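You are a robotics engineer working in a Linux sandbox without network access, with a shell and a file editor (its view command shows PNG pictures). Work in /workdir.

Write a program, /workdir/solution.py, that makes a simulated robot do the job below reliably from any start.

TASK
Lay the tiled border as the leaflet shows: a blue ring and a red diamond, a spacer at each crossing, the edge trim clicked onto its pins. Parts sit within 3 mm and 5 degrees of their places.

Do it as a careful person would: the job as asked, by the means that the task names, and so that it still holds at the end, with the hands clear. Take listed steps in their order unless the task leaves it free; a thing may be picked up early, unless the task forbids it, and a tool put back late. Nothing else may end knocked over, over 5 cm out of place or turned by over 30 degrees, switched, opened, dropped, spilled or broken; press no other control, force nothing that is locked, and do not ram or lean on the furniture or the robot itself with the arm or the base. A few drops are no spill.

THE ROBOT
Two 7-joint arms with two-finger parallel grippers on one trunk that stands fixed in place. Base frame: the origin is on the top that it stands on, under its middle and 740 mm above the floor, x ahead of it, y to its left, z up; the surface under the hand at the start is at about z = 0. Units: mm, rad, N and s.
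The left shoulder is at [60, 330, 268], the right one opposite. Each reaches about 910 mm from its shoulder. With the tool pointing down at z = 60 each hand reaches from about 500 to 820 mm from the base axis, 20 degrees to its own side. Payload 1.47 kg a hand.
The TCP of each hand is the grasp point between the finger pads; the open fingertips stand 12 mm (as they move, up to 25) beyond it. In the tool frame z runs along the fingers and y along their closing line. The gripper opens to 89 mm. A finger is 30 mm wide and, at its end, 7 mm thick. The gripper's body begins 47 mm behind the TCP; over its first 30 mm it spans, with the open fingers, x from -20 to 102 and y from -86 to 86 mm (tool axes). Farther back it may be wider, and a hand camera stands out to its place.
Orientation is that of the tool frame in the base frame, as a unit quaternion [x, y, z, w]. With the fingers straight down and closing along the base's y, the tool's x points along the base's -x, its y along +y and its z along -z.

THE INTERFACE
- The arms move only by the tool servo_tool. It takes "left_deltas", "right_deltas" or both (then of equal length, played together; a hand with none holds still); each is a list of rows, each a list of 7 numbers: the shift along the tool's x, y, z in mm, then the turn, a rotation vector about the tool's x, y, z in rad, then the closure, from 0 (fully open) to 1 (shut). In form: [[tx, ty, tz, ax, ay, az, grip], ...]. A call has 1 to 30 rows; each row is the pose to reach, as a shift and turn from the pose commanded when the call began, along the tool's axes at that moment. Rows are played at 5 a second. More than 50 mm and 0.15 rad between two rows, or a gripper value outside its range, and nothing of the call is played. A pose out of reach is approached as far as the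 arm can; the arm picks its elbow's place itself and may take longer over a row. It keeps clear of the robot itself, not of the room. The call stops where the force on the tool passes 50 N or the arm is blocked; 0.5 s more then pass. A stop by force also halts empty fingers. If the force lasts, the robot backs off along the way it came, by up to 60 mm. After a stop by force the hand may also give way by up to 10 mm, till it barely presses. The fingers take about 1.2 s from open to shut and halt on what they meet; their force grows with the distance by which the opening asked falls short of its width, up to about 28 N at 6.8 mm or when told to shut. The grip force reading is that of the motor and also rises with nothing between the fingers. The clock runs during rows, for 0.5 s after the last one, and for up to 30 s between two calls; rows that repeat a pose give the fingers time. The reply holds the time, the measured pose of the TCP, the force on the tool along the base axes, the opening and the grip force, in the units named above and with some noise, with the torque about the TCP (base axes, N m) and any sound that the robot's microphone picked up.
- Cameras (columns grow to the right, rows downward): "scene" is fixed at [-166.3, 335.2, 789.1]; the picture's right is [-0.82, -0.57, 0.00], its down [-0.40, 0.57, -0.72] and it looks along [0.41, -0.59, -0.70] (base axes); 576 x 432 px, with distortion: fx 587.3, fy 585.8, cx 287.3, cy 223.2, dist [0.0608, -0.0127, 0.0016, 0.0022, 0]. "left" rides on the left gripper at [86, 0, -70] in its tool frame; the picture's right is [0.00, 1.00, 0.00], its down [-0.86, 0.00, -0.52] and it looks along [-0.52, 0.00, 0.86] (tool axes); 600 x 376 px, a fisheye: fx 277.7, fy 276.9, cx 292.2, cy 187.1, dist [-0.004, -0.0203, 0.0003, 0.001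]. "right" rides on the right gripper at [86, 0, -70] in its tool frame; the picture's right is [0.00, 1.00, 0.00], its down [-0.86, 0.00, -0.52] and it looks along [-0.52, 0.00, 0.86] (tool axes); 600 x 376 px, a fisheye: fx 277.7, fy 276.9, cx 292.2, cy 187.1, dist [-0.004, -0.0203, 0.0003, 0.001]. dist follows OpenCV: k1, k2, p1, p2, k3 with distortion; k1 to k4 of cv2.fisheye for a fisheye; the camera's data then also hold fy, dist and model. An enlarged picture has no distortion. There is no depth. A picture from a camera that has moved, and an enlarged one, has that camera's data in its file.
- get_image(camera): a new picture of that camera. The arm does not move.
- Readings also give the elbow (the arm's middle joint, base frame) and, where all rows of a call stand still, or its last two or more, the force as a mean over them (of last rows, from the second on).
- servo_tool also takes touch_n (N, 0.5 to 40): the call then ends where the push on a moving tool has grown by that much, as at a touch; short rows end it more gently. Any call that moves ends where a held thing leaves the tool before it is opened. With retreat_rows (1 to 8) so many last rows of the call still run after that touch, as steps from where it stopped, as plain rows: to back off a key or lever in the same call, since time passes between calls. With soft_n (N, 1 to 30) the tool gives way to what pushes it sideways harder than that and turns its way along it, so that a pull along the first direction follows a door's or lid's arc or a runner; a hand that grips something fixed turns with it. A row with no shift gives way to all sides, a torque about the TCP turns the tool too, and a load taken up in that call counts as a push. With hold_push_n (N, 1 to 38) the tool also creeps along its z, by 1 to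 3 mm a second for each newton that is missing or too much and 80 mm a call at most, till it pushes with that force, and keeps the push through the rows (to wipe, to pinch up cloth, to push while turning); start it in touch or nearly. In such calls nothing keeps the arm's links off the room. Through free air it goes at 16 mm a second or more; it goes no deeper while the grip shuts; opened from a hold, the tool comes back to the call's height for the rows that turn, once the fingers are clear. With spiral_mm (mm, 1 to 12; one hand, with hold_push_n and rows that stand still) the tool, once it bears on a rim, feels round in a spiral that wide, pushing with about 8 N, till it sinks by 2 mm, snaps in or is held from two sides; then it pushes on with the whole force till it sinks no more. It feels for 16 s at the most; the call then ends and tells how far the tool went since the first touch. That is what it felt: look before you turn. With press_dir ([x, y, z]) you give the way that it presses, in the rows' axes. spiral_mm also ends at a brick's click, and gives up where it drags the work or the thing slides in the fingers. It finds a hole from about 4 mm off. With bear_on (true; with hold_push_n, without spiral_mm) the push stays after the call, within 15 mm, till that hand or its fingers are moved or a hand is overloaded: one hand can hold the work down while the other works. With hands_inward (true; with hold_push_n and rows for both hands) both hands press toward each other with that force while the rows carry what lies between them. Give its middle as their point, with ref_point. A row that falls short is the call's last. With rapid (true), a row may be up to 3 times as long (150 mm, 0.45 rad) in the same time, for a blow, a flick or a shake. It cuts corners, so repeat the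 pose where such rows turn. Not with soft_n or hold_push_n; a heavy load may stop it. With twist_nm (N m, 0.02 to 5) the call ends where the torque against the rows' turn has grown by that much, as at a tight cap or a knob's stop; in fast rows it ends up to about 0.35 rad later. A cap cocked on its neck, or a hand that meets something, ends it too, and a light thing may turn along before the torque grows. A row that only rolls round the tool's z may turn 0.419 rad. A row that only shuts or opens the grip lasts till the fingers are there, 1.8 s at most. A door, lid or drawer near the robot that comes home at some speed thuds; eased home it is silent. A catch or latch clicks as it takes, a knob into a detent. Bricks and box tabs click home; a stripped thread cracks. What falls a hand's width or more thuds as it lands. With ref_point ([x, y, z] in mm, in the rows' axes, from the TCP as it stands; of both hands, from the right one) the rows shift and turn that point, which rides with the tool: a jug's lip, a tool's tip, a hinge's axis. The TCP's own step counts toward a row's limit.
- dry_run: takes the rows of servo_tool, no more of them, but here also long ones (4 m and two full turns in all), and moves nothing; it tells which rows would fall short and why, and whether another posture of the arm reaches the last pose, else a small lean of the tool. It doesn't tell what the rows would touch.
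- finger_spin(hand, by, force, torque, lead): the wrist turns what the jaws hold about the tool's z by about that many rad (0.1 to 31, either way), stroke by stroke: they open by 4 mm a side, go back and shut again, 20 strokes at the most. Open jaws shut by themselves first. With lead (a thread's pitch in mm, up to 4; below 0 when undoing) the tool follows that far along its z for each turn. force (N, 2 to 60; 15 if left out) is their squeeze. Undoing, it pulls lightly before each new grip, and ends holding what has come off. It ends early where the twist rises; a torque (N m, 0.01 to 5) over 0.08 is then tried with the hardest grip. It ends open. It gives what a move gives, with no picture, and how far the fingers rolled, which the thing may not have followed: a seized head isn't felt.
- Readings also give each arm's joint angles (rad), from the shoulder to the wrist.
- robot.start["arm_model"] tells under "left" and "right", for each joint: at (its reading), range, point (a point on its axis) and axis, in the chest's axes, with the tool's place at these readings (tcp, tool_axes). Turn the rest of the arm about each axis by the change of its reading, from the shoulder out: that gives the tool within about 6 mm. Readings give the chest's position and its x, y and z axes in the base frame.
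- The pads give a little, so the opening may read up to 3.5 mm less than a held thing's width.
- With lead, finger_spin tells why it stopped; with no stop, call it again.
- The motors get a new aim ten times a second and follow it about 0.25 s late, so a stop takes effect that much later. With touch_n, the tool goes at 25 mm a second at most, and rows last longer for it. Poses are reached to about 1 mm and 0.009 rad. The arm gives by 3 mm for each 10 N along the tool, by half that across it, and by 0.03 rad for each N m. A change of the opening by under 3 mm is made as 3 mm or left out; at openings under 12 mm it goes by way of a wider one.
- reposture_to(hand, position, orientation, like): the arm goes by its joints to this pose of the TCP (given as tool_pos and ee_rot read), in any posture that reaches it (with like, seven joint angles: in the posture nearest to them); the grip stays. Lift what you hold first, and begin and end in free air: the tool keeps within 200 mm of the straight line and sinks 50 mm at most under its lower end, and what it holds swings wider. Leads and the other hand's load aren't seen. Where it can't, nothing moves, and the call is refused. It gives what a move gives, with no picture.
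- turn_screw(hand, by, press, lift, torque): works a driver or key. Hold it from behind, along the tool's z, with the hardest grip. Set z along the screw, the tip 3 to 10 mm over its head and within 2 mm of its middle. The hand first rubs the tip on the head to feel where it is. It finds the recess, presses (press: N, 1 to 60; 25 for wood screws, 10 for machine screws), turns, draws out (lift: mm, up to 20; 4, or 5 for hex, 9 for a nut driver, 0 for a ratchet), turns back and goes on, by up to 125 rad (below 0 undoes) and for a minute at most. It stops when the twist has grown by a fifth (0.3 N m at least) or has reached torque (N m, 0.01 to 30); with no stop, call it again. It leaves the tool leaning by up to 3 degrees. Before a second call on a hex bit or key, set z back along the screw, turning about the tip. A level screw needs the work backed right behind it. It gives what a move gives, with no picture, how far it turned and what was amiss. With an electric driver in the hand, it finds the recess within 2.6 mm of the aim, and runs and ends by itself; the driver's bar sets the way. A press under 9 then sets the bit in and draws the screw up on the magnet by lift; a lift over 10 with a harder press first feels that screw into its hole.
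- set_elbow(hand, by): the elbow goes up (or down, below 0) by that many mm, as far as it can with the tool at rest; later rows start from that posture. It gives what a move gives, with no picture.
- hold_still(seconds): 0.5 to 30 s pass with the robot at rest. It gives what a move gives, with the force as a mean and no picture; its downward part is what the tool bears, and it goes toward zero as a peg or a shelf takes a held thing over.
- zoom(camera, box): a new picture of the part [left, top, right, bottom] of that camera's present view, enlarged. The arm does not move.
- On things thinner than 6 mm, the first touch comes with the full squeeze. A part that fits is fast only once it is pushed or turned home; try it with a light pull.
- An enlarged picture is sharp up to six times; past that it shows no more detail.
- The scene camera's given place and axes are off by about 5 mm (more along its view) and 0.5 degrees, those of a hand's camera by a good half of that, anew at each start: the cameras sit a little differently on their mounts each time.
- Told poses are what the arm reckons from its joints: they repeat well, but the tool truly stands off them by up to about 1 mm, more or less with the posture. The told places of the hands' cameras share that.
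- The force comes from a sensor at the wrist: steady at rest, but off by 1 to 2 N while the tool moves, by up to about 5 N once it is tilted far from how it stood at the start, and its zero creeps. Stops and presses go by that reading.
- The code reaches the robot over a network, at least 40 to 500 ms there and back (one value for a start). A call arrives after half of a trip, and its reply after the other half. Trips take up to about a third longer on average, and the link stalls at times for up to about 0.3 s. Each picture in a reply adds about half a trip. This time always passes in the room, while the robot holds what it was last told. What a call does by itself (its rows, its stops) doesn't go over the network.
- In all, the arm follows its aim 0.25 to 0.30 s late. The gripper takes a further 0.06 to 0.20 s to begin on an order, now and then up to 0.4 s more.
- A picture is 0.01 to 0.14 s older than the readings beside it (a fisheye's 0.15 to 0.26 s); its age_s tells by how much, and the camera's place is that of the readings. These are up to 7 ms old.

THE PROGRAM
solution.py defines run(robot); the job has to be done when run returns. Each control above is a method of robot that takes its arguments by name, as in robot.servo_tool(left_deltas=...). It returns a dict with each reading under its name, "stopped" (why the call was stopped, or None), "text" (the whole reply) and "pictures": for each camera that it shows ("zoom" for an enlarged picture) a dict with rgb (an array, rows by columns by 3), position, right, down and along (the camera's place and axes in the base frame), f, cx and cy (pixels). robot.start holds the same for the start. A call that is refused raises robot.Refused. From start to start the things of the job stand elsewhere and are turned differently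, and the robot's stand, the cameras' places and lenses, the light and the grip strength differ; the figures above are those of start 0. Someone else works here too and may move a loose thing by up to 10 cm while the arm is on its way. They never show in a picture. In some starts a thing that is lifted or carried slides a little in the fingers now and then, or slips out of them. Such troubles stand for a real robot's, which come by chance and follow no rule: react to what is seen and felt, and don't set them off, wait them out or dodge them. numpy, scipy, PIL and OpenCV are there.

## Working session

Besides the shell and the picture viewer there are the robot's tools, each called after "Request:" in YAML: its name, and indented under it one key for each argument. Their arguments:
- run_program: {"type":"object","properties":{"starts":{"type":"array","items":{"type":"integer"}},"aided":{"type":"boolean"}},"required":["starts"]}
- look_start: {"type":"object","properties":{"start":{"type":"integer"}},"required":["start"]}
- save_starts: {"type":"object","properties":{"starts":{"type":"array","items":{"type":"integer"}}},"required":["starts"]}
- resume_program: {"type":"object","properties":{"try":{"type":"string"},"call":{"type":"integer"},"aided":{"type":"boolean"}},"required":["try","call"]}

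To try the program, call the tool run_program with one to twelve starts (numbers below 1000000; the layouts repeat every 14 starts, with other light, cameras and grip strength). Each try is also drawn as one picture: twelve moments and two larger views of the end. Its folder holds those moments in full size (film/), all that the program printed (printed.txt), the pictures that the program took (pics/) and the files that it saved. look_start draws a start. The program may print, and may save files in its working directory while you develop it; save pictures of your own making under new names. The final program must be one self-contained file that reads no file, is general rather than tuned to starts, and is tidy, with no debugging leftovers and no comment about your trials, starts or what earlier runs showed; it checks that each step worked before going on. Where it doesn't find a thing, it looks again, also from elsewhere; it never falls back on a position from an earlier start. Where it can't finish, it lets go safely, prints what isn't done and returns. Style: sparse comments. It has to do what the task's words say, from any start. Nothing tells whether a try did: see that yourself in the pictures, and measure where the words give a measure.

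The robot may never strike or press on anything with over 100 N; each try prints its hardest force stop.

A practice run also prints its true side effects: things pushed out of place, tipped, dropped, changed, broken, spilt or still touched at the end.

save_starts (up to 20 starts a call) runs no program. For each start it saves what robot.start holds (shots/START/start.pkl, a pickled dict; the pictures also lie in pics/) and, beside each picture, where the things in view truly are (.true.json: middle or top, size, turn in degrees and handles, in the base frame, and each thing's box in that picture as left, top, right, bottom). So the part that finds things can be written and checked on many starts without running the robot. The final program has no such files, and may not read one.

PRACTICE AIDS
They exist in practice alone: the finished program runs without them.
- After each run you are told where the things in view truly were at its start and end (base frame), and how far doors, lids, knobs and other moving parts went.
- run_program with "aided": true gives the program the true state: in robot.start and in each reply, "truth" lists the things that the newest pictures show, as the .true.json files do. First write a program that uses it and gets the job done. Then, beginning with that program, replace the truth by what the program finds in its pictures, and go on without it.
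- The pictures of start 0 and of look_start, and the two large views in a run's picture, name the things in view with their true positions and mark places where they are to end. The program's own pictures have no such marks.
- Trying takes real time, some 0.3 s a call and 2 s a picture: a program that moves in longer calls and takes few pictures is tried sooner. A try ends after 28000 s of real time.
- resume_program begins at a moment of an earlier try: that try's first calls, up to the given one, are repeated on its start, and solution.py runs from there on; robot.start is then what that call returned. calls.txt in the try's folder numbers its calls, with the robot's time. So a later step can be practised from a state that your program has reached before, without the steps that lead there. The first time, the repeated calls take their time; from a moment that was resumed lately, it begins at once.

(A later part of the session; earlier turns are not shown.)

```bash
cd /workdir && cat src/a.py
```

```text
"""Lays the tiled border: eight tiles, three spacers and the edge trim (mm, rad, N)."""
import collections
import functools
import itertools

import cv2
import numpy as np
from scipy.spatial.transform import Rotation

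PI = np.pi
BED, RAIL, FACE = 12.0, 20.0, 28.0
CROSSINGS = (-53.0, 0.0, 53.0)
CAMERA_AT = np.array([86.0, 0.0, -70.0])
CAMERA_AXES = np.array([[0, 1, 0], [-0.8552, 0, -0.5184], [-0.5184, 0, 0.8552]]).T
LIGHT, BLUE, RED, GREEN = range(4)


class Trouble(Exception):
    pass


# ---------------------------------------------------------------- geometry

def wrap(angle, period=2 * PI):
    return (angle + period / 2) % period - period / 2


def rigid(axes, at):
    T = np.eye(4)
    T[:3, :3], T[:3, 3] = axes, at
    return T


def motion(v):
    return rigid(Rotation.from_rotvec(v[3:6]).as_matrix(), v[:3])


def place(x=0.0, y=0.0, z=0.0, yaw=0.0):
    return motion(np.array([x, y, z, 0, 0, yaw], float))


def inv(T):
    return rigid(T[:3, :3].T, -T[:3, :3].T @ T[:3, 3])


def apply(T, points):
    return np.asarray(points, float) @ T[:3, :3].T + T[:3, 3]


def heading(T):
    return np.arctan2(T[1, 0] - T[0, 1], T[0, 0] + T[1, 1])


def lean(T):
    return np.arccos(np.clip(T[2, 2], -1, 1))


def flat(T):
    return np.array([T[0, 3], T[1, 3], heading(T)])


def apart(A, B):
    return np.hypot(*(A[:2, 3] - B[:2, 3]))


def corners(lo, hi):
    return np.array(list(itertools.product(*zip(lo, hi))), float)


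def lattice(lo, hi, step):
    axes = [np.linspace(a, b, int(np.ceil((b - a) / step)) + 1) for a, b in zip(lo, hi)]
    return np.stack(np.meshgrid(*axes, indexing='ij'), -1).reshape(-1, len(lo))


def ring(radius, z, n=24):
    a = np.arange(n) * 2 * PI / n
    return np.c_[radius * np.cos(a), radius * np.sin(a), np.full(n, z)]


def hidden(eye, points, boxes):
    """Which points lie behind one of the boxes (pose, low corner, high corner)."""
    out = np.zeros(points.shape[:-1], bool)
    for T, lo, hi in boxes:
        start = apply(inv(T), eye)
        way = apply(inv(T), points) - start + 1e-9
        a, b = (lo - start) / way, (hi - start) / way
        enter, leave = np.minimum(a, b).max(-1), np.maximum(a, b).min(-1)
        out |= (enter < leave) & (enter < 1) & (leave > 0)
    return out


def fingertip(opening):
    return np.interp(opening, [0, 15, 30, 49, 60, 70, 80, 89], [24.3, 25.2, 25.0, 23.3, 21.5, 19.2, 16.0, 12.2])


def hand_boxes(hand, opening, margin=0.0):
    """A hand's pose is an upright frame at its TCP: z up from the fingers, x away from the camera."""
    tip, half = -fingertip(opening), opening / 2
    spans = [((-38, -90, 47), (40, 90, 80))]
    for lo, hi in (((-15, half, tip), (15, half + 7.5, 30)),
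                   ((-16, half + 2, tip + 17), (16, half + 15, 30)),
                   ((-20, half + 3, tip + 40), (20, half + 28, 50)),
                   ((-20, half + 3, tip + 56), (20, half + 44, 50))):
        spans += [(lo, hi), ((lo[0], -hi[1], lo[2]), (hi[0], -lo[1], hi[2]))]
    return [(hand, np.array(lo) - margin, np.array(hi) + margin) for lo, hi in spans]


# ---------------------------------------------------------------- pictures

class Camera:
    """What has been learned of a hand's camera: how it sits, and the table's tint in its eyes."""

    def __init__(self):
        self.mount, self.table, self.margin = np.zeros(6), np.zeros(2), 5.0


class View:
    def __init__(self, picture, hand, opening, camera):
        self.lens = {k: v for k, v in picture.items() if k != 'rgb'}
        self.rgb = picture['rgb']
        u, _, v = np.linalg.svd(np.c_[picture['right'], picture['down'], picture['along']])
        self.told = rigid(u @ v, picture['position'])
        self.hand, self.opening, self.camera = hand, opening, camera
        self.shift = np.eye(4)
        r, g, b = cv2.split(cv2.GaussianBlur(self.rgb.astype(np.float32), (0, 0), 0.7))
        self.layers = cv2.merge([(r + g + b) / 3, b - r, r - g, g - np.maximum(r, b)])
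        r, g, b = (np.log(cv2.GaussianBlur(c, (0, 0), 0.7) + 6) for c in (r, g, b))
        self.tints = cv2.merge([g - r, g - b])

    @property
    def pose(self):
        return self.shift @ self.told @ motion(self.camera.mount)

    @property
    def eye(self):
        return self.pose[:3, 3]

    def pixels(self, q):
        lens = self.lens
        if lens.get('model') == 'fisheye':
            return fisheye(lens, q)
        return q[..., :2] / np.maximum(q[..., 2:], 1.0) * lens['f'] + (lens['cx'], lens['cy'])

    def project(self, points):
        return self.pixels(apply(inv(self.pose), points))

    def sample(self, image, uv):
        grid = uv.reshape(-1, uv.shape[-2], 2).astype(np.float32)
        out = cv2.remap(image, grid, None, cv2.INTER_LINEAR, borderMode=cv2.BORDER_REPLICATE)
        return out.reshape(uv.shape[:-1] + image.shape[2:])

    def sees(self, points, boxes=()):
        q = apply(inv(self.pose), points)
        uv = self.pixels(q)
        rows, cols = self.rgb.shape[:2]
        ok = (uv > 3).all(-1) & (uv < (cols - 4, rows - 4)).all(-1)
        ok &= q[..., 2] > 0.52 * np.linalg.norm(q, axis=-1)
        boxes = hand_boxes(self.shift @ self.hand, self.opening, self.camera.margin) + list(boxes)
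        ok[ok] = ~hidden(self.eye, points[ok], boxes)
        return ok

    def colours(self, points):
        """How far each point looks like table, spacer, blue or red paint: 0 to 1."""
        a, b = np.moveaxis(self.sample(self.tints, self.project(points)) - self.camera.table, -1, 0)
        shares = {'table': (0.1 - np.hypot(a, b)) / 0.05, 'spacer': (np.minimum(a, b) - 0.1) / 0.12,
                  'blue': (a - b - 0.25) / 0.3, 'red': (-a - abs(b) - 0.2) / 0.25}
        return {name: np.clip(share, 0, 1).astype(np.float32) for name, share in shares.items()}


def fisheye(lens, q):
    r = np.hypot(q[..., 0], q[..., 1]) + 1e-9
    a = np.arctan2(r, q[..., 2])
    a = a * np.polyval([*lens['dist'][::-1], 1], np.minimum(a, 1.3) ** 2)
    return q[..., :2] * (a / r)[..., None] * (lens['f'], lens['fy']) + (lens['cx'], lens['cy'])


# ---------------------------------------------------------------- edge models
# A row of a model: point, direction along the edge, direction across it, layer, sign of the
# layer's change across it (0: either), weight.

def stroke(a, b, across, layer, sign, weight=1.0, step=2.0):
    a, b = np.array(a, float), np.array(b, float)
    n = max(1, int(np.linalg.norm(b - a) / step))
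    along = (b - a) / np.linalg.norm(b - a)
    return np.array([[*(a + (b - a) * (k + 0.5) / n), *along, *across, layer, sign, weight] for k in range(n)])


def arc(centre, radius, first, last, layer, sign, weight=1.0, step=2.0):
    n = int(radius * (last - first) / step)
    a = first + (last - first) * (np.arange(n) + 0.5) / n
    out = np.c_[np.cos(a), np.sin(a), np.zeros(n)]
    return np.c_[centre + radius * out, -out[:, 1], out[:, 0], out[:, 2], out, np.tile([layer, sign, weight], (n, 1))]


def tile_edges(colour):
    """The origin is the middle of the face; the motif grows from the corner at (25, 25)."""
    def both(x, y0, y1, layer, sign, weight):
        return [stroke((x, y0, 0), (x, y1, 0), (np.sign(x), 0, 0), layer, sign, weight),
                stroke((y0, x, 0), (y1, x, 0), (0, np.sign(x), 0), layer, sign, weight)]
    rows = both(-25, -23, 23, LIGHT, -1, 0.6)
    if colour == 'blue':
        rows += both(25, -18, 5, BLUE, -1, 1) + both(25, 7.5, 24, LIGHT, -1, 0.6)
        rows += [arc((25, 25, 0), 19, PI + 0.05, 1.5 * PI - 0.05, BLUE, 1),
                 arc((25, 25, 0), 44, PI + 0.03, 1.5 * PI - 0.03, BLUE, -1)]
    else:
        rows += both(25, -22, 24, BLUE, 1, 1)
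        rows += [stroke((23, -23, 0), (-23, 23, 0), (1, 1, 0), RED, 1),
                 stroke((24, 4, 0), (4, 24, 0), (1, 1, 0), RED, -1)]
    return np.vstack(rows)


def rim(lo, hi, z, eye, on_table, step):
    """The top edges of a grey block. Where its side faces the eye, they part grey from grey."""
    rows = []
    for k, (end, sign) in itertools.product((0, 1), ((lo, -1), (hi, 1))):
        a, b = np.array([*lo, z]) + (2, 2, 0), np.array([*hi, z]) - (2, 2, 0)
        a[k] = b[k] = end[k]
        green = on_table and (eye[k] - end[k]) * sign < 0.05 * eye[2]
        rows.append(stroke(a, b, np.eye(3)[k] * sign, *((GREEN, 1) if green else (LIGHT, 0)), 1, step))
    return rows


def board_edges(eye):
    """The origin lies on the table under the middle crossing, with x toward the back rail."""
    rows = rim((-85, -130), (75, 130), BED, eye, True, 5)
    rows += [stroke((x, -103, RAIL), (x, 103, RAIL), (1, 0, 0), LIGHT, 0, 0.6, 4) for x in (52.15, 59.85)]
    rows += [stroke((-50, y, RAIL), (50, y, RAIL), (0, 1, 0), LIGHT, 0, 0.6, 4)
             for y in (-112.85, -105.15, 105.15, 112.85)]
    return np.vstack(rows)


def trim_edges(eye, on_table):
    rows = rim((-7, -113), (7, 113), 0, eye, on_table, 3)
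    return np.vstack(rows + [arc((0, y, 0), 3, 0, 2 * PI, LIGHT, 1, 1, 1) for y in (-85, 85)])


def silhouette(view, pose, parts, layer, sign, step=0.7):
    """The outline that a union of convex parts has in a view."""
    hulls, rows = [], []
    for part in parts:
        uv = view.project(apply(pose, part)).astype(np.float32)
        order = cv2.convexHull(uv, returnPoints=False)[:, 0]
        hulls.append(uv[order])
        eye = apply(inv(pose), view.eye)
        for a, b in zip(part[order], part[np.roll(order, 1)]):
            across = np.cross(b - a, a - eye)
            across *= np.sign(across @ (a - part.mean(0))) / np.linalg.norm(across)
            rows.append(stroke(a, b, across, layer, sign, 1, step))
    rows = np.vstack(rows)
    free = np.ones(len(rows), bool)
    for gap in (0.15, 0.7):
        outside = view.project(apply(pose, rows[:, :3] + gap * rows[:, 6:9]))
        for hull in hulls:
            free &= np.array([cv2.pointPolygonTest(hull, tuple(map(float, p)), False) < 0 for p in outside])
    return rows[free]


TILES = {colour: tile_edges(colour) for colour in ('blue', 'red')}
SPACER = [corners((-10.95, -1.1, -25.45), (10.95, 1.1, -16.55)),
          corners((-1.1, -10.95, -25.45), (1.1, 10.95, -16.55)),
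          np.vstack([ring(9, -16.5), ring(9, -15)]), np.vstack([ring(5, -15), ring(5, -1), ring(4, 0)])]


class Part:
    """A loose thing. Its pose is that of the middle of its top."""
    SIZES = {'blue': (50, 50, 16), 'red': (50, 50, 16), 'spacer': (22, 22, 25.5), 'trim': (14, 226, 16)}

    def __init__(self, kind, pose):
        self.kind, self.pose = kind, pose
        x, y, self.height = self.SIZES[kind]
        self.width = 10 if kind == 'spacer' else x
        self.lo, self.hi = np.array([-x / 2, -y / 2, -self.height]), np.array([x / 2, y / 2, 0])

    def box(self, margin=0.0):
        return self.pose, self.lo - margin, self.hi + margin

    def edges(self, view, on_table=False):
        if self.kind == 'spacer':
            return lambda pose: silhouette(view, pose, SPACER, GREEN, -1)
        if self.kind == 'trim':
            return lambda pose: trim_edges(apply(inv(pose), view.eye), on_table)
        return TILES[self.kind]


# ---------------------------------------------------------------- fitting

def find_edges(view, pose, rows, reach, boxes):
    """Looks across each model edge, `reach` mm to either side, for the step that it expects."""
    points = apply(pose, rows[:, :3])
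    keep = view.sees(points, boxes)
    rows, points = rows[keep], points[keep]
    if not len(rows):
        return rows, np.zeros((0, 2)), np.zeros((0, 2)), np.zeros(0)
    uv = view.project(points)
    along = view.project(points + rows[:, 3:6] @ pose[:3, :3].T * 0.1) - uv
    along /= np.linalg.norm(along, axis=1, keepdims=True) + 1e-9
    normal = along[:, ::-1] * (1, -1)
    across = view.project(points + rows[:, 6:9] @ pose[:3, :3].T * 0.1) - uv
    normal *= np.where((normal * across).sum(1) < 0, -1, 1)[:, None]
    scale = view.lens['f'] / np.median(np.linalg.norm(points - view.eye, axis=1))
    span = max(2.0, reach * scale)
    steps = np.arange(-np.ceil(span) - 1.5, np.ceil(span) + 1.6, 0.5)
    line = uv[:, None] + normal[:, None] * steps[:, None]
    profile = sum(view.sample(view.layers, line + along[:, None] * k) for k in (-2, -1, 0, 1, 2)) / 5
    index = np.arange(len(rows))
    profile = profile[index, :, rows[:, 9].astype(int)]
    slope, steps = profile[:, 4:] - profile[:, :-4], steps[2:-2]
    slope = np.where(rows[:, 10:11] == 0, abs(slope), slope * rows[:, 10:11])
    peaks = (slope[:, 1:-1] >= slope[:, :-2]) & (slope[:, 1:-1] > slope[:, 2:])
    merit = peaks * np.maximum(slope[:, 1:-1], 0) * np.exp(-0.5 * (steps[1:-1] / span) ** 2)
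    k = merit.argmax(1) + 1
    a, b, c = slope[index, k - 1], slope[index, k], slope[index, k + 1]
    offset = steps[k] + 0.25 * np.clip((c - a) / np.maximum(2 * b - a - c, 1e-6), -1, 1)
    strength = np.clip((merit.max(1) - 1.5) / 6, 0, 1)
    return rows, normal, uv + normal * offset[:, None], strength


def refine(things, poses, spread, reaches, start=0.0):
    """Fits unknowns x, with prior `spread`, so that the models lie on the pictures' edges.

    things: (view, rows or a function of the pose that gives them, boxes in the way);
    poses(x): each model's pose in the base frame. Gives x and, for each thing, the share of its
    visible edges that was found and their number.
    """
    spread = np.array(spread, float)
    free = np.flatnonzero(spread)
    x = np.zeros(len(spread)) + start
    eyes = [inv(view.pose) for view, _, _ in things]

    def misfit(x):
        return np.concatenate([((thing[0].pixels(apply(eye @ T, rows[:, :3])) - uv) * normal).sum(1)
                               for thing, eye, T, (rows, normal, uv, _) in zip(things, eyes, poses(x), found)])

    for reach in reaches:
        found = [find_edges(view, T, rows(T) if callable(rows) else rows, reach, boxes)
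                 for (view, rows, boxes), T in zip(things, poses(x))]
        weight = np.concatenate([rows[:, 11] * strength for rows, _, _, strength in found])
        if not weight.any():
            return x, [(0.0, 0)] * len(things)
        e = misfit(x)
        J = np.array([misfit(x + 1e-3 * spread * (np.arange(len(x)) == k)) - e for k in free]).T / 1e-3
        now, change = x[free] / spread[free], np.zeros(len(free))
        for _ in range(6):
            left = e + J @ change
            size = max(0.6, 1.5 * np.median(abs(left[weight > 0])))
            w = weight / (1 + (left / size) ** 2) ** 1.5 / (1.5 * size) ** 2
            change = -np.linalg.solve(J.T @ (J * w[:, None]) + np.eye(len(free)), J.T @ (w * e) + now)
        x[free] += change * spread[free]
    hit = (abs(misfit(x)) < 1.6) & (np.concatenate([f[3] for f in found]) > 0.3)
    hits = np.split(hit, np.cumsum([len(f[0]) for f in found])[:-1])
    return x, [(h.mean() if len(h) else 0.0, len(h)) for h in hits]


def fit(view, rows, pose, spread, reaches, boxes=(), axes=None):
    """One model's pose in one view; `spread` is along `axes`, or else along the model's own."""
    frame = pose if axes is None else rigid(axes[:3, :3], pose[:3, 3])
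    rest = inv(frame) @ pose
    x, ((share, count),) = refine([(view, rows, boxes)], lambda x: [frame @ motion(x) @ rest], spread, reaches)
    return frame @ motion(x) @ rest, share if count > 20 else 0.0
```

```bash
cd /workdir && cat src/b.py
```

```text
# ---------------------------------------------------------------- finding things

CELL = 2.0
GRID = np.stack(np.meshgrid(np.arange(0, 720, CELL), np.arange(-800, 340, CELL), indexing='ij'), -1)
FAR = 430.0


def level(z):
    return np.dstack([GRID, np.full(GRID.shape[:2], float(z))])


def chart(view, z, far=FAR):
    """A view's colours on the plane at height z, and where on it the view sees."""
    points = level(z)
    seen = np.linalg.norm(GRID - view.eye[:2], axis=-1) < far
    seen[seen] = view.sees(points[seen])
    return view.colours(points), seen


def footprint(box, margin):
    pose, lo, hi = box
    outline = cv2.convexHull(apply(pose, corners(lo - margin, hi + margin))[:, :2].astype(np.float32))[:, 0]
    mask = np.zeros(GRID.shape[:2], np.uint8)
    cv2.fillConvexPoly(mask, np.round((outline - GRID[0, 0])[:, ::-1] / CELL).astype(np.int32), 1)
    return mask > 0


def match(evidence, pattern, size, yaws, least, gap):
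    """Places (score, x, y, yaw), best first, where evidence (-1 to 1) agrees with pattern(x, y)."""
    rows, cols = np.nonzero(evidence > 0)
    if not len(rows):
        return []
    n = int(size / CELL)
    window = np.s_[max(rows.min() - n, 0):rows.max() + n, max(cols.min() - n, 0):cols.max() + n]
    evidence = evidence[window].astype(np.float32)
    u, v = np.mgrid[-n:n + 1, -n:n + 1] * CELL
    scores = []
    for yaw in yaws:
        kernel = pattern(u * np.cos(yaw) + v * np.sin(yaw), v * np.cos(yaw) - u * np.sin(yaw))
        kernel = sum(side * s / side.sum() / 2 for s in (1, -1) for side in [np.maximum(kernel * s, 0)])
        scores.append(cv2.filter2D(evidence, -1, kernel.astype(np.float32), borderType=cv2.BORDER_CONSTANT))
    best, turn, found = np.max(scores, 0), np.argmax(scores, 0), []
    while best.max() > least and len(found) < 12:
        at = np.unravel_index(best.argmax(), best.shape)
        found.append((best[at], *GRID[window][at], yaws[turn[at]]))
        best[np.linalg.norm(GRID[window] - GRID[window][at], axis=-1) < gap] = -1
    return found


def bareness(views, z, far=FAR):
    """How surely some view sees the table through each point at height z, and which any sees."""
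    bare, known = np.zeros(GRID.shape[:2], np.float32), np.zeros(GRID.shape[:2], bool)
    for view in views:
        colours, seen = chart(view, z, far)
        bare = np.maximum(bare, cv2.blur(colours['table'] * seen, (2, 2)))
        known |= seen
    return bare, known


def learn_tint(camera, views):
    points = level(0)[50:225:4, 120:475:4].reshape(-1, 3)
    tints = np.vstack([view.sample(view.tints, view.project(points))[view.sees(points)] for view in views])
    tint = np.median(tints[tints.sum(1) > np.median(tints.sum(1))], 0)
    for _ in range(5):
        tint = np.median(tints[np.argsort(np.linalg.norm(tints - tint, axis=1))[:len(tints) // 3]], 0)
    camera.table = tint


def find_board(views):
    def pattern(x, y):
        out = np.maximum(abs(x + 5) - 80, abs(y) - 130)
        return ((out < 0) & (out > -40)) * 1.0 - ((out > 0) & (out < 12))

    bare, known = bareness(views, BED)
    for _, x, y, yaw in match((1 - 2 * bare) * known, pattern, 175, np.radians(np.arange(-24, 25, 2)), 0.55, 100):
        return place(x, y, 0, yaw)
    return None


def calibrate(camera, views, board):
    """Fits the camera's seat and the board's pose to views of the board from several sides."""
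    def poses(x):
        seat = motion(x[6:12])
        return [view.pose @ inv(view.told @ seat) @ board @ motion(x[:6] + x[12 + 6 * k:18 + 6 * k])
                for k, view in enumerate(views)]

    things = [(view, board_edges(apply(inv(board), view.eye)), ()) for view in views]
    spread = [5, 5, 0, 0, 0, 0.03] + [3] * 3 + [0.006] * 3 + ([0.4] * 3 + [0.001] * 3) * len(views)
    rims = [(view, rows[rows[:, 2] == BED], boxes) for view, rows, boxes in things]
    x, _ = refine(rims, poses, spread, (9, 6, 4, 3, 2))
    x, found = refine(things, poses, spread, (2, 1.5, 1, 1), x)
    if min(share for share, _ in found) < 0.45:
        return None
    camera.mount, camera.margin = x[6:12], 1.2
    return board @ motion(x[:6])


def paint(colour):
    def pattern(x, y):
        u, v = 25 - x, 25 - y
        band = abs(np.hypot(u, v) - 31.5) < 12.5 if colour == 'blue' else abs(u + v - 36) < 14
        return (np.maximum(abs(x), abs(y)) < 25) * (2.0 * band - 1)
    return pattern


def find_tiles(views, allowed):
    """Tiles on the table; of several sightings the nearest counts."""
    sightings = []
    for view in views:
        colours, seen = chart(view, 16, 380)
        for colour in TILES:
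            evidence = (2 * colours[colour] - 1) * (seen & allowed)
            for _, x, y, yaw in match(evidence, paint(colour), 36, np.arange(36) * PI / 18, 0.6, 35):
                pose, share = fit(view, TILES[colour], place(x, y, 16, yaw), (3, 3, 0, 0, 0, 0.1), (4, 3, 2))
                if share > 0.7:
                    sightings.append((apart(pose, view.pose), Part(colour, pose)))
    tiles = []
    for _, tile in sorted(sightings, key=lambda s: s[0]):
        if all(apart(tile.pose, other.pose) > 35 for other in tiles):
            tiles.append(tile)
    return tiles


def find_spacers(views, allowed):
    votes, voters = np.zeros(GRID.shape[:2]), np.full(GRID.shape[:2], 0.2)
    for view in views:
        colours, seen = chart(view, 10)
        votes, voters = votes + colours['spacer'] * seen, voters + seen
    blobs = ((votes / voters > 0.6) & allowed).astype(np.uint8)
    _, _, stats, middles = cv2.connectedComponentsWithStats(blobs)
    return [Part('spacer', place(*(GRID[0, 0] + middle[::-1] * CELL), 25.5))
            for middle, area in zip(middles[1:], stats[1:, 4] * CELL ** 2) if 100 < area < 1500]


def find_trim(views, allowed):
    def pattern(x, y):
        out = np.maximum(abs(x) - 7, abs(y) - 113)
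        return (out < -1) * 1.0 - ((out > 1) & (out < 12))

    bare, known = bareness(views, 16)
    evidence = (1 - 2 * bare) * (known & allowed)
    for _, x, y, yaw in match(evidence, pattern, 126, np.radians(np.arange(-90, 90, 2)), 0.55, 60):
        trim = Part('trim', place(x, y, 16, yaw))
        near = sorted(views, key=lambda view: apart(view.pose, trim.pose))[:4]
        x, _ = refine([(view, trim.edges(view, True), ()) for view in near],
                      lambda x: [trim.pose @ motion(x)] * len(near), (2, 4, 0, 0, 0, 0.02), (4, 3, 2))
        trim.pose = trim.pose @ motion(x)
        return [trim]
    return []


def table_map(views):
    """Where the table is bare, and how tall what stands behind its bare part may be."""
    square = lambda n: np.ones((n, n), np.uint8)
    bare = cv2.morphologyEx((bareness(views, 0, 650)[0] > 0.5).astype(np.uint8), cv2.MORPH_CLOSE, square(2))
    bare = cv2.morphologyEx(bare, cv2.MORPH_OPEN, square(3))
    _, labels, stats, _ = cv2.connectedComponentsWithStats(bare, connectivity=4)
    bare = (bare > 0) & (stats[labels, 4] * CELL ** 2 > 4000)
    table = np.zeros(bare.shape, np.uint8)
    cv2.fillConvexPoly(table, cv2.convexHull(np.argwhere(bare)[:, ::-1].astype(np.int32)), 1)
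    table = np.maximum.accumulate(cv2.erode(table, square(5)), 0) > 0
    return bare, table


def standing(covered, behind):
    """Heights of what isn't part of the job: wide things behind x are taken as leaflet tents."""
    wide = cv2.morphologyEx((covered & (GRID[..., 0] > behind)).astype(np.uint8), cv2.MORPH_OPEN,
                            np.ones((33, 33), np.uint8))
    wide = cv2.dilate(wide, np.ones((5, 5), np.uint8)) & covered
    depth = np.cumsum(wide, 0) * CELL
    return np.where(wide > 0, np.clip(10 + 2.9 * depth, 10, 280), 60.0 * covered)
```

```bash
cd /workdir && cat src/c.py
```

```text
# ---------------------------------------------------------------- arms

DOWN = np.diag([-1.0, 1.0, -1.0, 1.0])
BASES = {'left': np.array([60.0, 330.0]), 'right': np.array([60.0, -330.0])}
PARKS = {'left': place(320, 250, 330, PI / 2), 'right': place(220, -600, 280, PI / 2)}
LOOKOUTS = {'left': [(300, -20, 250, 0.2), (300, -120, 250, PI / 2), (300, 0, 250, PI), (300, -100, 250, -PI / 2)],
            'right': [(300, -620, 250, PI / 2), (300, -400, 250, PI / 2), (320, -330, 250, PI),
                      (300, -330, 250, -PI / 2)]}


def raised(pose, by):
    return place(z=by) @ pose


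def at_height(pose, z):
    return raised(pose, z - pose[2, 3])


class Arm:
    def __init__(self, robot, side):
        self.robot, self.side, self.base = robot, side, BASES[side]
        self.camera, self.lens = Camera(), robot.start['pictures'][side]
        self.closure, self.shift, self.parked = 0.0, np.eye(4), False
        self.read(robot.start)
        self.aim = self.pose

    def read(self, reply):
        self.reply = reply
        axes = Rotation.from_quat(reply[self.side + '_ee_rot']).as_matrix()
        self.pose = rigid(axes, reply[self.side + '_tool_pos']) @ DOWN
        self.opening = reply[self.side + '_opening']

    def unfold(self, pose):
        """Radius and bearing from the arm's base, height, turn of the wrist, and the two tilts."""
        dx, dy = pose[:2, 3] - self.base
        bearing, yaw = np.arctan2(dy, dx), heading(pose)
        tilt = Rotation.from_matrix((place(yaw=-yaw) @ pose)[:3, :3]).as_rotvec()
        return np.array([np.hypot(dx, dy), bearing, pose[2, 3], (yaw - bearing + 0.1) % (2 * PI) - 0.1, *tilt[:2]])

    def fold(self, v):
        x, y = self.base + v[0] * np.array([np.cos(v[1]), np.sin(v[1])])
        return place(x, y, v[2], v[1] + v[3]) @ motion(np.array([0, 0, 0, v[4], v[5], 0]))

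    def sweep(self, way, step, turn):
        """Poses along a way that swings round the base and keeps the wrist within its range."""
        path, way = [], [self.unfold(pose) for pose in way]
        for a, b in zip(way, way[1:]):
            d = b - a
            length = np.linalg.norm([d[0], d[1] * max(a[0], b[0]), d[2]])
            n = int(max(1, np.ceil(length / step), np.ceil(np.linalg.norm([d[1] + d[3], d[4], d[5]]) / turn)))
            path += [self.fold(a + d * k / n) for k in range(1, n + 1)]
        return path

    def ease(self, pose):
        """Roughly how many mm a pose lies inside what the arm can reach."""
        wrist = pose[:2, 3] + 250 * pose[:2, 2]
        own, other = (np.linalg.norm(wrist - self.base * (1, s)) for s in (1, -1))
        turn = (heading(pose) - np.arctan2(*(wrist - self.base)[::-1])) % (2 * PI)
        return min(own - (180 if turn > PI else 192), 712 - own, other - 180, 200 * (PI - 0.35 - abs(turn - PI)))

    def rows(self, path):
        steps = [inv(self.aim @ DOWN) @ pose @ DOWN for pose in path]
        return {self.side + '_deltas': [[*map(float, T[:3, 3]), *map(float, Rotation.from_matrix(T[:3, :3]).as_rotvec()),
                                         self.closure] for T in steps]}

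    def reaches(self, way):
        scale = 1.0
        while len(path := self.sweep([self.aim, *way], 80 * scale, 0.6 * scale)) > 30 and scale < 5:
            scale *= 1.2
        try:
            text = self.robot.dry_run(**self.rows(path))['text']
        except self.robot.Refused:
            note('dry refused', len(path))  #DEV
            return False
        if 'every row is in reach' not in text: note('dry', self.side, len(path), text[:230].replace('\n', ' '))  #DEV
        return 'every row is in reach' in text

    def play(self, path, **options):
        """Plays the rows; False where they were cut short."""
        reply = self.robot.servo_tool(**self.rows(path), **options)
        self.read(reply)
        self.aim, self.parked = path[-1], False
        miss = inv(self.aim) @ self.pose
        if reply['stopped'] or np.linalg.norm(miss[:3, 3]) > 4 or lean(miss) + abs(heading(miss)) > 0.05:
            note('  cut', self.side, show(self.pose), 'aim', show(self.aim), reply['stopped'], reply[self.side + '_ft_force'], brief(reply))  #DEV
            self.aim = self.pose
            return False
        return True

    def move(self, *way, step=40.0, rest=1, **options):
        path = self.sweep([self.aim, *way], step, 0.14)
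        path += [path[-1]] * rest
        return all(self.play(path[k:k + 20], **options) for k in range(0, len(path), 20))

    def go(self, *way, **options):
        if not self.move(*way, **options):
            raise Trouble(f'the {self.side} arm was stopped on its way')

    def go_exactly(self, *way):
        """The motors ignore tiny steps, so the last one is made large in both shift and turn."""
        self.go(*way[:-1], raised(way[-1], 2.5) @ place(yaw=0.022), way[-1], rest=2)

    def lower(self, by, force, step):
        """Goes down till the hand meets something; gives how far it went."""
        top = self.aim[2, 3]
        self.move(raised(self.aim, -by), step=step, touch_n=force)
        return top - self.pose[2, 3]

    def ask(self, opening):
        self.closure = float(np.clip(1 - (opening + 0.3) / 88.9, 0, 1)) if opening else 1.0

    def grip(self, opening):
        self.ask(opening)
        self.play([self.aim] * 3)

    def look(self, points=None):
        """The camera's whole view, or the part of it that holds the points, enlarged."""
        if points is None:
            name, reply = self.side, self.robot.get_image(camera=self.side)
        else:
            uv = fisheye(self.lens, apply(inv(self.pose @ DOWN @ rigid(CAMERA_AXES, CAMERA_AT)), points))
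            lo, hi = np.clip(uv.min(0) - 4, 0, (540, 316)), np.clip(uv.max(0) + 4, 60, (600, 376))
            name, reply = 'zoom', self.robot.zoom(camera=self.side, box=[int(v) for v in (*lo, *hi)])
        return View(reply['pictures'][name], self.pose, self.opening, self.camera)


# ---------------------------------------------------------------- planning

BOARD_BOXES = [((-85, -130, 0), (75, 130, BED)), ((52, -113, 0), (60, 113, RAIL)),
               ((-52, 105, 0), (52, 113, RAIL)), ((-52, -113, 0), (52, -105, RAIL)),
               ((-62, 82, 0), (-56, 88, 22)), ((-62, -88, 0), (-56, -82, 22))]
STOREYS = np.array([0, 60, 75, 90, 105, 120, 140, 160, 180, 210, 240, 280])
DEPTHS = {'blue': 6.0, 'red': 6.0, 'spacer': 9.5, 'trim': 5.5}


@functools.lru_cache(None)
def hand_points(opening):
    half, tip = opening / 2, -fingertip(opening)
    wide = max(half + 42, 60)
    finger = np.vstack([lattice((-15, half, tip), (15, half + 7.5, tip), 3.8),
                        lattice((-16, half + 2, tip + 17), (16, half + 15, tip + 17), 7),
                        lattice((-20, half + 28, tip + 40), (20, half + 28, tip + 40), 20)])
    body = [lattice((-104, -wide, 47), (22, wide, 47), 26), lattice((-114, -wide, 77), (42, wide, 77), 32)]
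    return np.vstack([finger, finger * (1, -1, 1), *body, ring(55, 150, 12), ring(55, 230, 12)])


def grips(part):
    """(cost, the hand's pose in the part's frame); only level grips will do for laying."""
    if part.kind == 'spacer':
        turns, shifts = [(k * PI / 8, (2, 1, 0, 1)[k % 4]) for k in range(16)], [(7, 0)]
    elif part.kind == 'trim':
        turns, shifts = [(PI / 2, 0), (-PI / 2, 0)], [(s, (s / 35) ** 2) for s in (0, 25, -25, 50, -50, 68, -68)]
    else:
        turns, shifts = [(k * PI / 2, 0) for k in range(4)], [(0, 0), (10, 1.5), (-10, 1.5)]
    for (turn, a), (shift, b), pitch in itertools.product(turns, shifts, (0, 0.2, -0.2, 0.35, -0.35, 0.47, -0.47)):
        depth = 13 - 15 * np.sin(abs(pitch)) if pitch else DEPTHS[part.kind]
        shift *= part.kind != 'spacer' or not pitch
        grip = place(0, 0, -depth, turn) @ motion(np.array([shift, 0, 0, 0, pitch, 0])) @ place(z=fingertip(part.width))
        yield a + b + 5 * abs(pitch), grip


class Plan:
    """An arm takes a part with a grip and brings it to a goal: a slot, or a free spot (slot None)."""

    def __init__(self, arm, part, grip, goal, slot):
        self.arm, self.part, self.grip, self.goal, self.slot = arm, part, grip, goal, slot
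        self.wide = part.width + (8 if part.kind in TILES else 12)
        self.key = (arm.side, part.kind, *np.round(flat(part.pose @ grip) / (15, 15, 0.3)), round(lean(grip), 1))

    @property
    def pick(self):
        return self.part.pose @ self.grip

    @property
    def hover(self):
        """The hand's pose with the part just above all that lies on the board."""
        return at_height(self.goal, FACE + 4 + self.part.height) @ self.grip


class Room:
    def __init__(self, board, heights, bare):
        self.board, self.bare = board, bare
        self.fixed = [(board, np.array(lo, float), np.array(hi, float)) for lo, hi in BOARD_BOXES]
        self.distance = np.stack([cv2.distanceTransform((heights <= z).astype(np.uint8), cv2.DIST_L2, 5) * CELL
                                  for z in STOREYS])
        self.loose, self.laid = [], {}

    def boxes(self, without=None):
        return self.fixed + [p.box() for p in (*self.loose, *self.laid.values()) if p is not without]

    @staticmethod
    def cells(points):
        index = np.round((points[:, :2] - GRID[0, 0]) / CELL).astype(int)
        return tuple(np.clip(index, 0, np.array(GRID.shape[:2]) - 1).T)

    def clearance(self, points, without):
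        storey = np.maximum(np.searchsorted(STOREYS, points[:, 2] - 5, 'right') - 1, 0)
        least = self.distance[(storey, *self.cells(points))].min() - 4
        low = points[points[:, 2] < 75]
        for T, lo, hi in self.boxes(without) if len(low) else ():
            q = (low - T[:3, 3]) @ T[:3, :3]
            least = min(least, np.sqrt((np.maximum(np.maximum(lo - q, q - hi), 0) ** 2).sum(1).min()))
        return least

    def room_for(self, arm, poses, opening, without=None):
        points = []
        for pose in poses:
            inward = np.r_[arm.base - pose[:2, 3], 0]
            wrist = apply(pose, (0, 0, 245)) + 76 * inward / np.linalg.norm(inward)
            points += [apply(pose, hand_points(round(opening))), wrist + ring(60, -45, 10)]
        return self.clearance(np.vstack(points), without)

    def room_under(self, part, poses):
        points = np.vstack([apply(pose, lattice(part.lo, (*part.hi[:2], part.lo[2]), 9)) for pose in poses])
        posts = [(BASES['left'], 62), (BASES['right'], 62), ((0, 0), 48)]
        return min(self.clearance(points, part),
                   *(np.linalg.norm(points[:, :2] - at, axis=1).min() - radius for at, radius in posts))

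    def route(self, arm, start, end, opening, plan=None):
        """A clear way between two poses: up, over, perhaps by a detour, and down."""
        part = plan and plan.part
        floor = max(start[2, 3], end[2, 3] + (3 if plan else 0))
        detours = [(0, 0), (-90, 0), (0, -90), (50, 0), (0, 50), (50, 50), (-170, 0), (0, -170), (-90, -90)]
        for (out, back), rise in itertools.product(detours, (0, 18, 45, 90)):
            a, b = at_height(start, floor + rise), at_height(end, floor + rise)
            way = [a] + [place(out) @ a] * bool(out) + [place(back) @ b] * bool(back) + [b]
            path = [a] + arm.sweep(way, 20, 0.2)
            if min(map(arm.ease, path)) < min(0, arm.ease(start), arm.ease(end)) - 1:
                continue
            if self.room_for(arm, path, opening, part) < min(4, self.room_for(arm, [a, b], opening, part) - 1):
                continue
            if plan is None or self.room_under(part, [pose @ inv(plan.grip) for pose in path]) > 4:
                return [pose for pose in way if np.abs(pose - start).max() > 1e-3 and np.abs(pose - end).max() > 1e-3] + [end]
        return None

    def holds(self, arm, part, level):
        """(cost, grip) for the ways in which an arm can get at a part."""
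        found = []
        for cost, grip in grips(part):
            pick = part.pose @ grip
            if (lean(grip) > 0.01 and level) or (ease := arm.ease(pick)) < 0:
                continue
            room = self.room_for(arm, [pick], Plan(arm, part, grip, None, None).wide, part)
            if room > 0.5:
                found.append((cost + max(0, 6 - room) + max(0, 25 - ease) / 8, grip))
        return sorted(found, key=lambda f: f[0])

    def direct_plans(self, arm, parts, wishes):
        """wishes: (slot, kind, pose, cost)."""
        found = []
        for part in parts:
            wanted = [wish for wish in wishes if wish[1] == part.kind]
            for cost, grip in self.holds(arm, part, True) if wanted else ():
                for slot, _, goal, extra in wanted:
                    ease = min(arm.ease(goal @ grip), arm.ease(raised(goal @ grip, 20)))
                    if ease > 0 and self.room_for(arm, [goal @ grip], part.width + 6, part) > 0.5:
                        found.append((cost + extra + max(0, 25 - ease) / 8, Plan(arm, part, grip, goal, slot)))
        return found

    def side_plan(self, arm, part, grip, suits):
        """The nearest free spot of the table to which a part can be brought and that suits."""
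        here = flat(part.pose)
        spots = [(x, y, here[2] + turn) for x, y in lattice((150, -560), (450, 60), 30)
                 for turn in (0, 0.4, -0.4, 0.9, -0.9, 1.57, -1.57, 2.3, -2.3, PI)]
        under = lattice(part.lo - (12, 12, 0), (*part.hi[:2] + 12, part.lo[2]), 9)
        for x, y, yaw in sorted(spots, key=lambda s: np.hypot(*(s - here)[:2]) + 40 * abs(s[2] - here[2])):
            goal = place(x, y, part.height, yaw)
            if part.kind == 'trim' and abs(wrap(yaw)) > 1.2 or arm.ease(goal @ grip) < 10:
                continue
            if not self.bare[self.cells(apply(goal, under))].all() or self.room_under(part, [goal]) < 16:
                continue
            if self.room_for(arm, [goal @ grip], part.width + 8, part) < 6:
                continue
            was, part.pose = part.pose, goal
            good = suits(part)
            part.pose = was
            if good:
                return Plan(arm, part, grip, goal, None)
        return None
```

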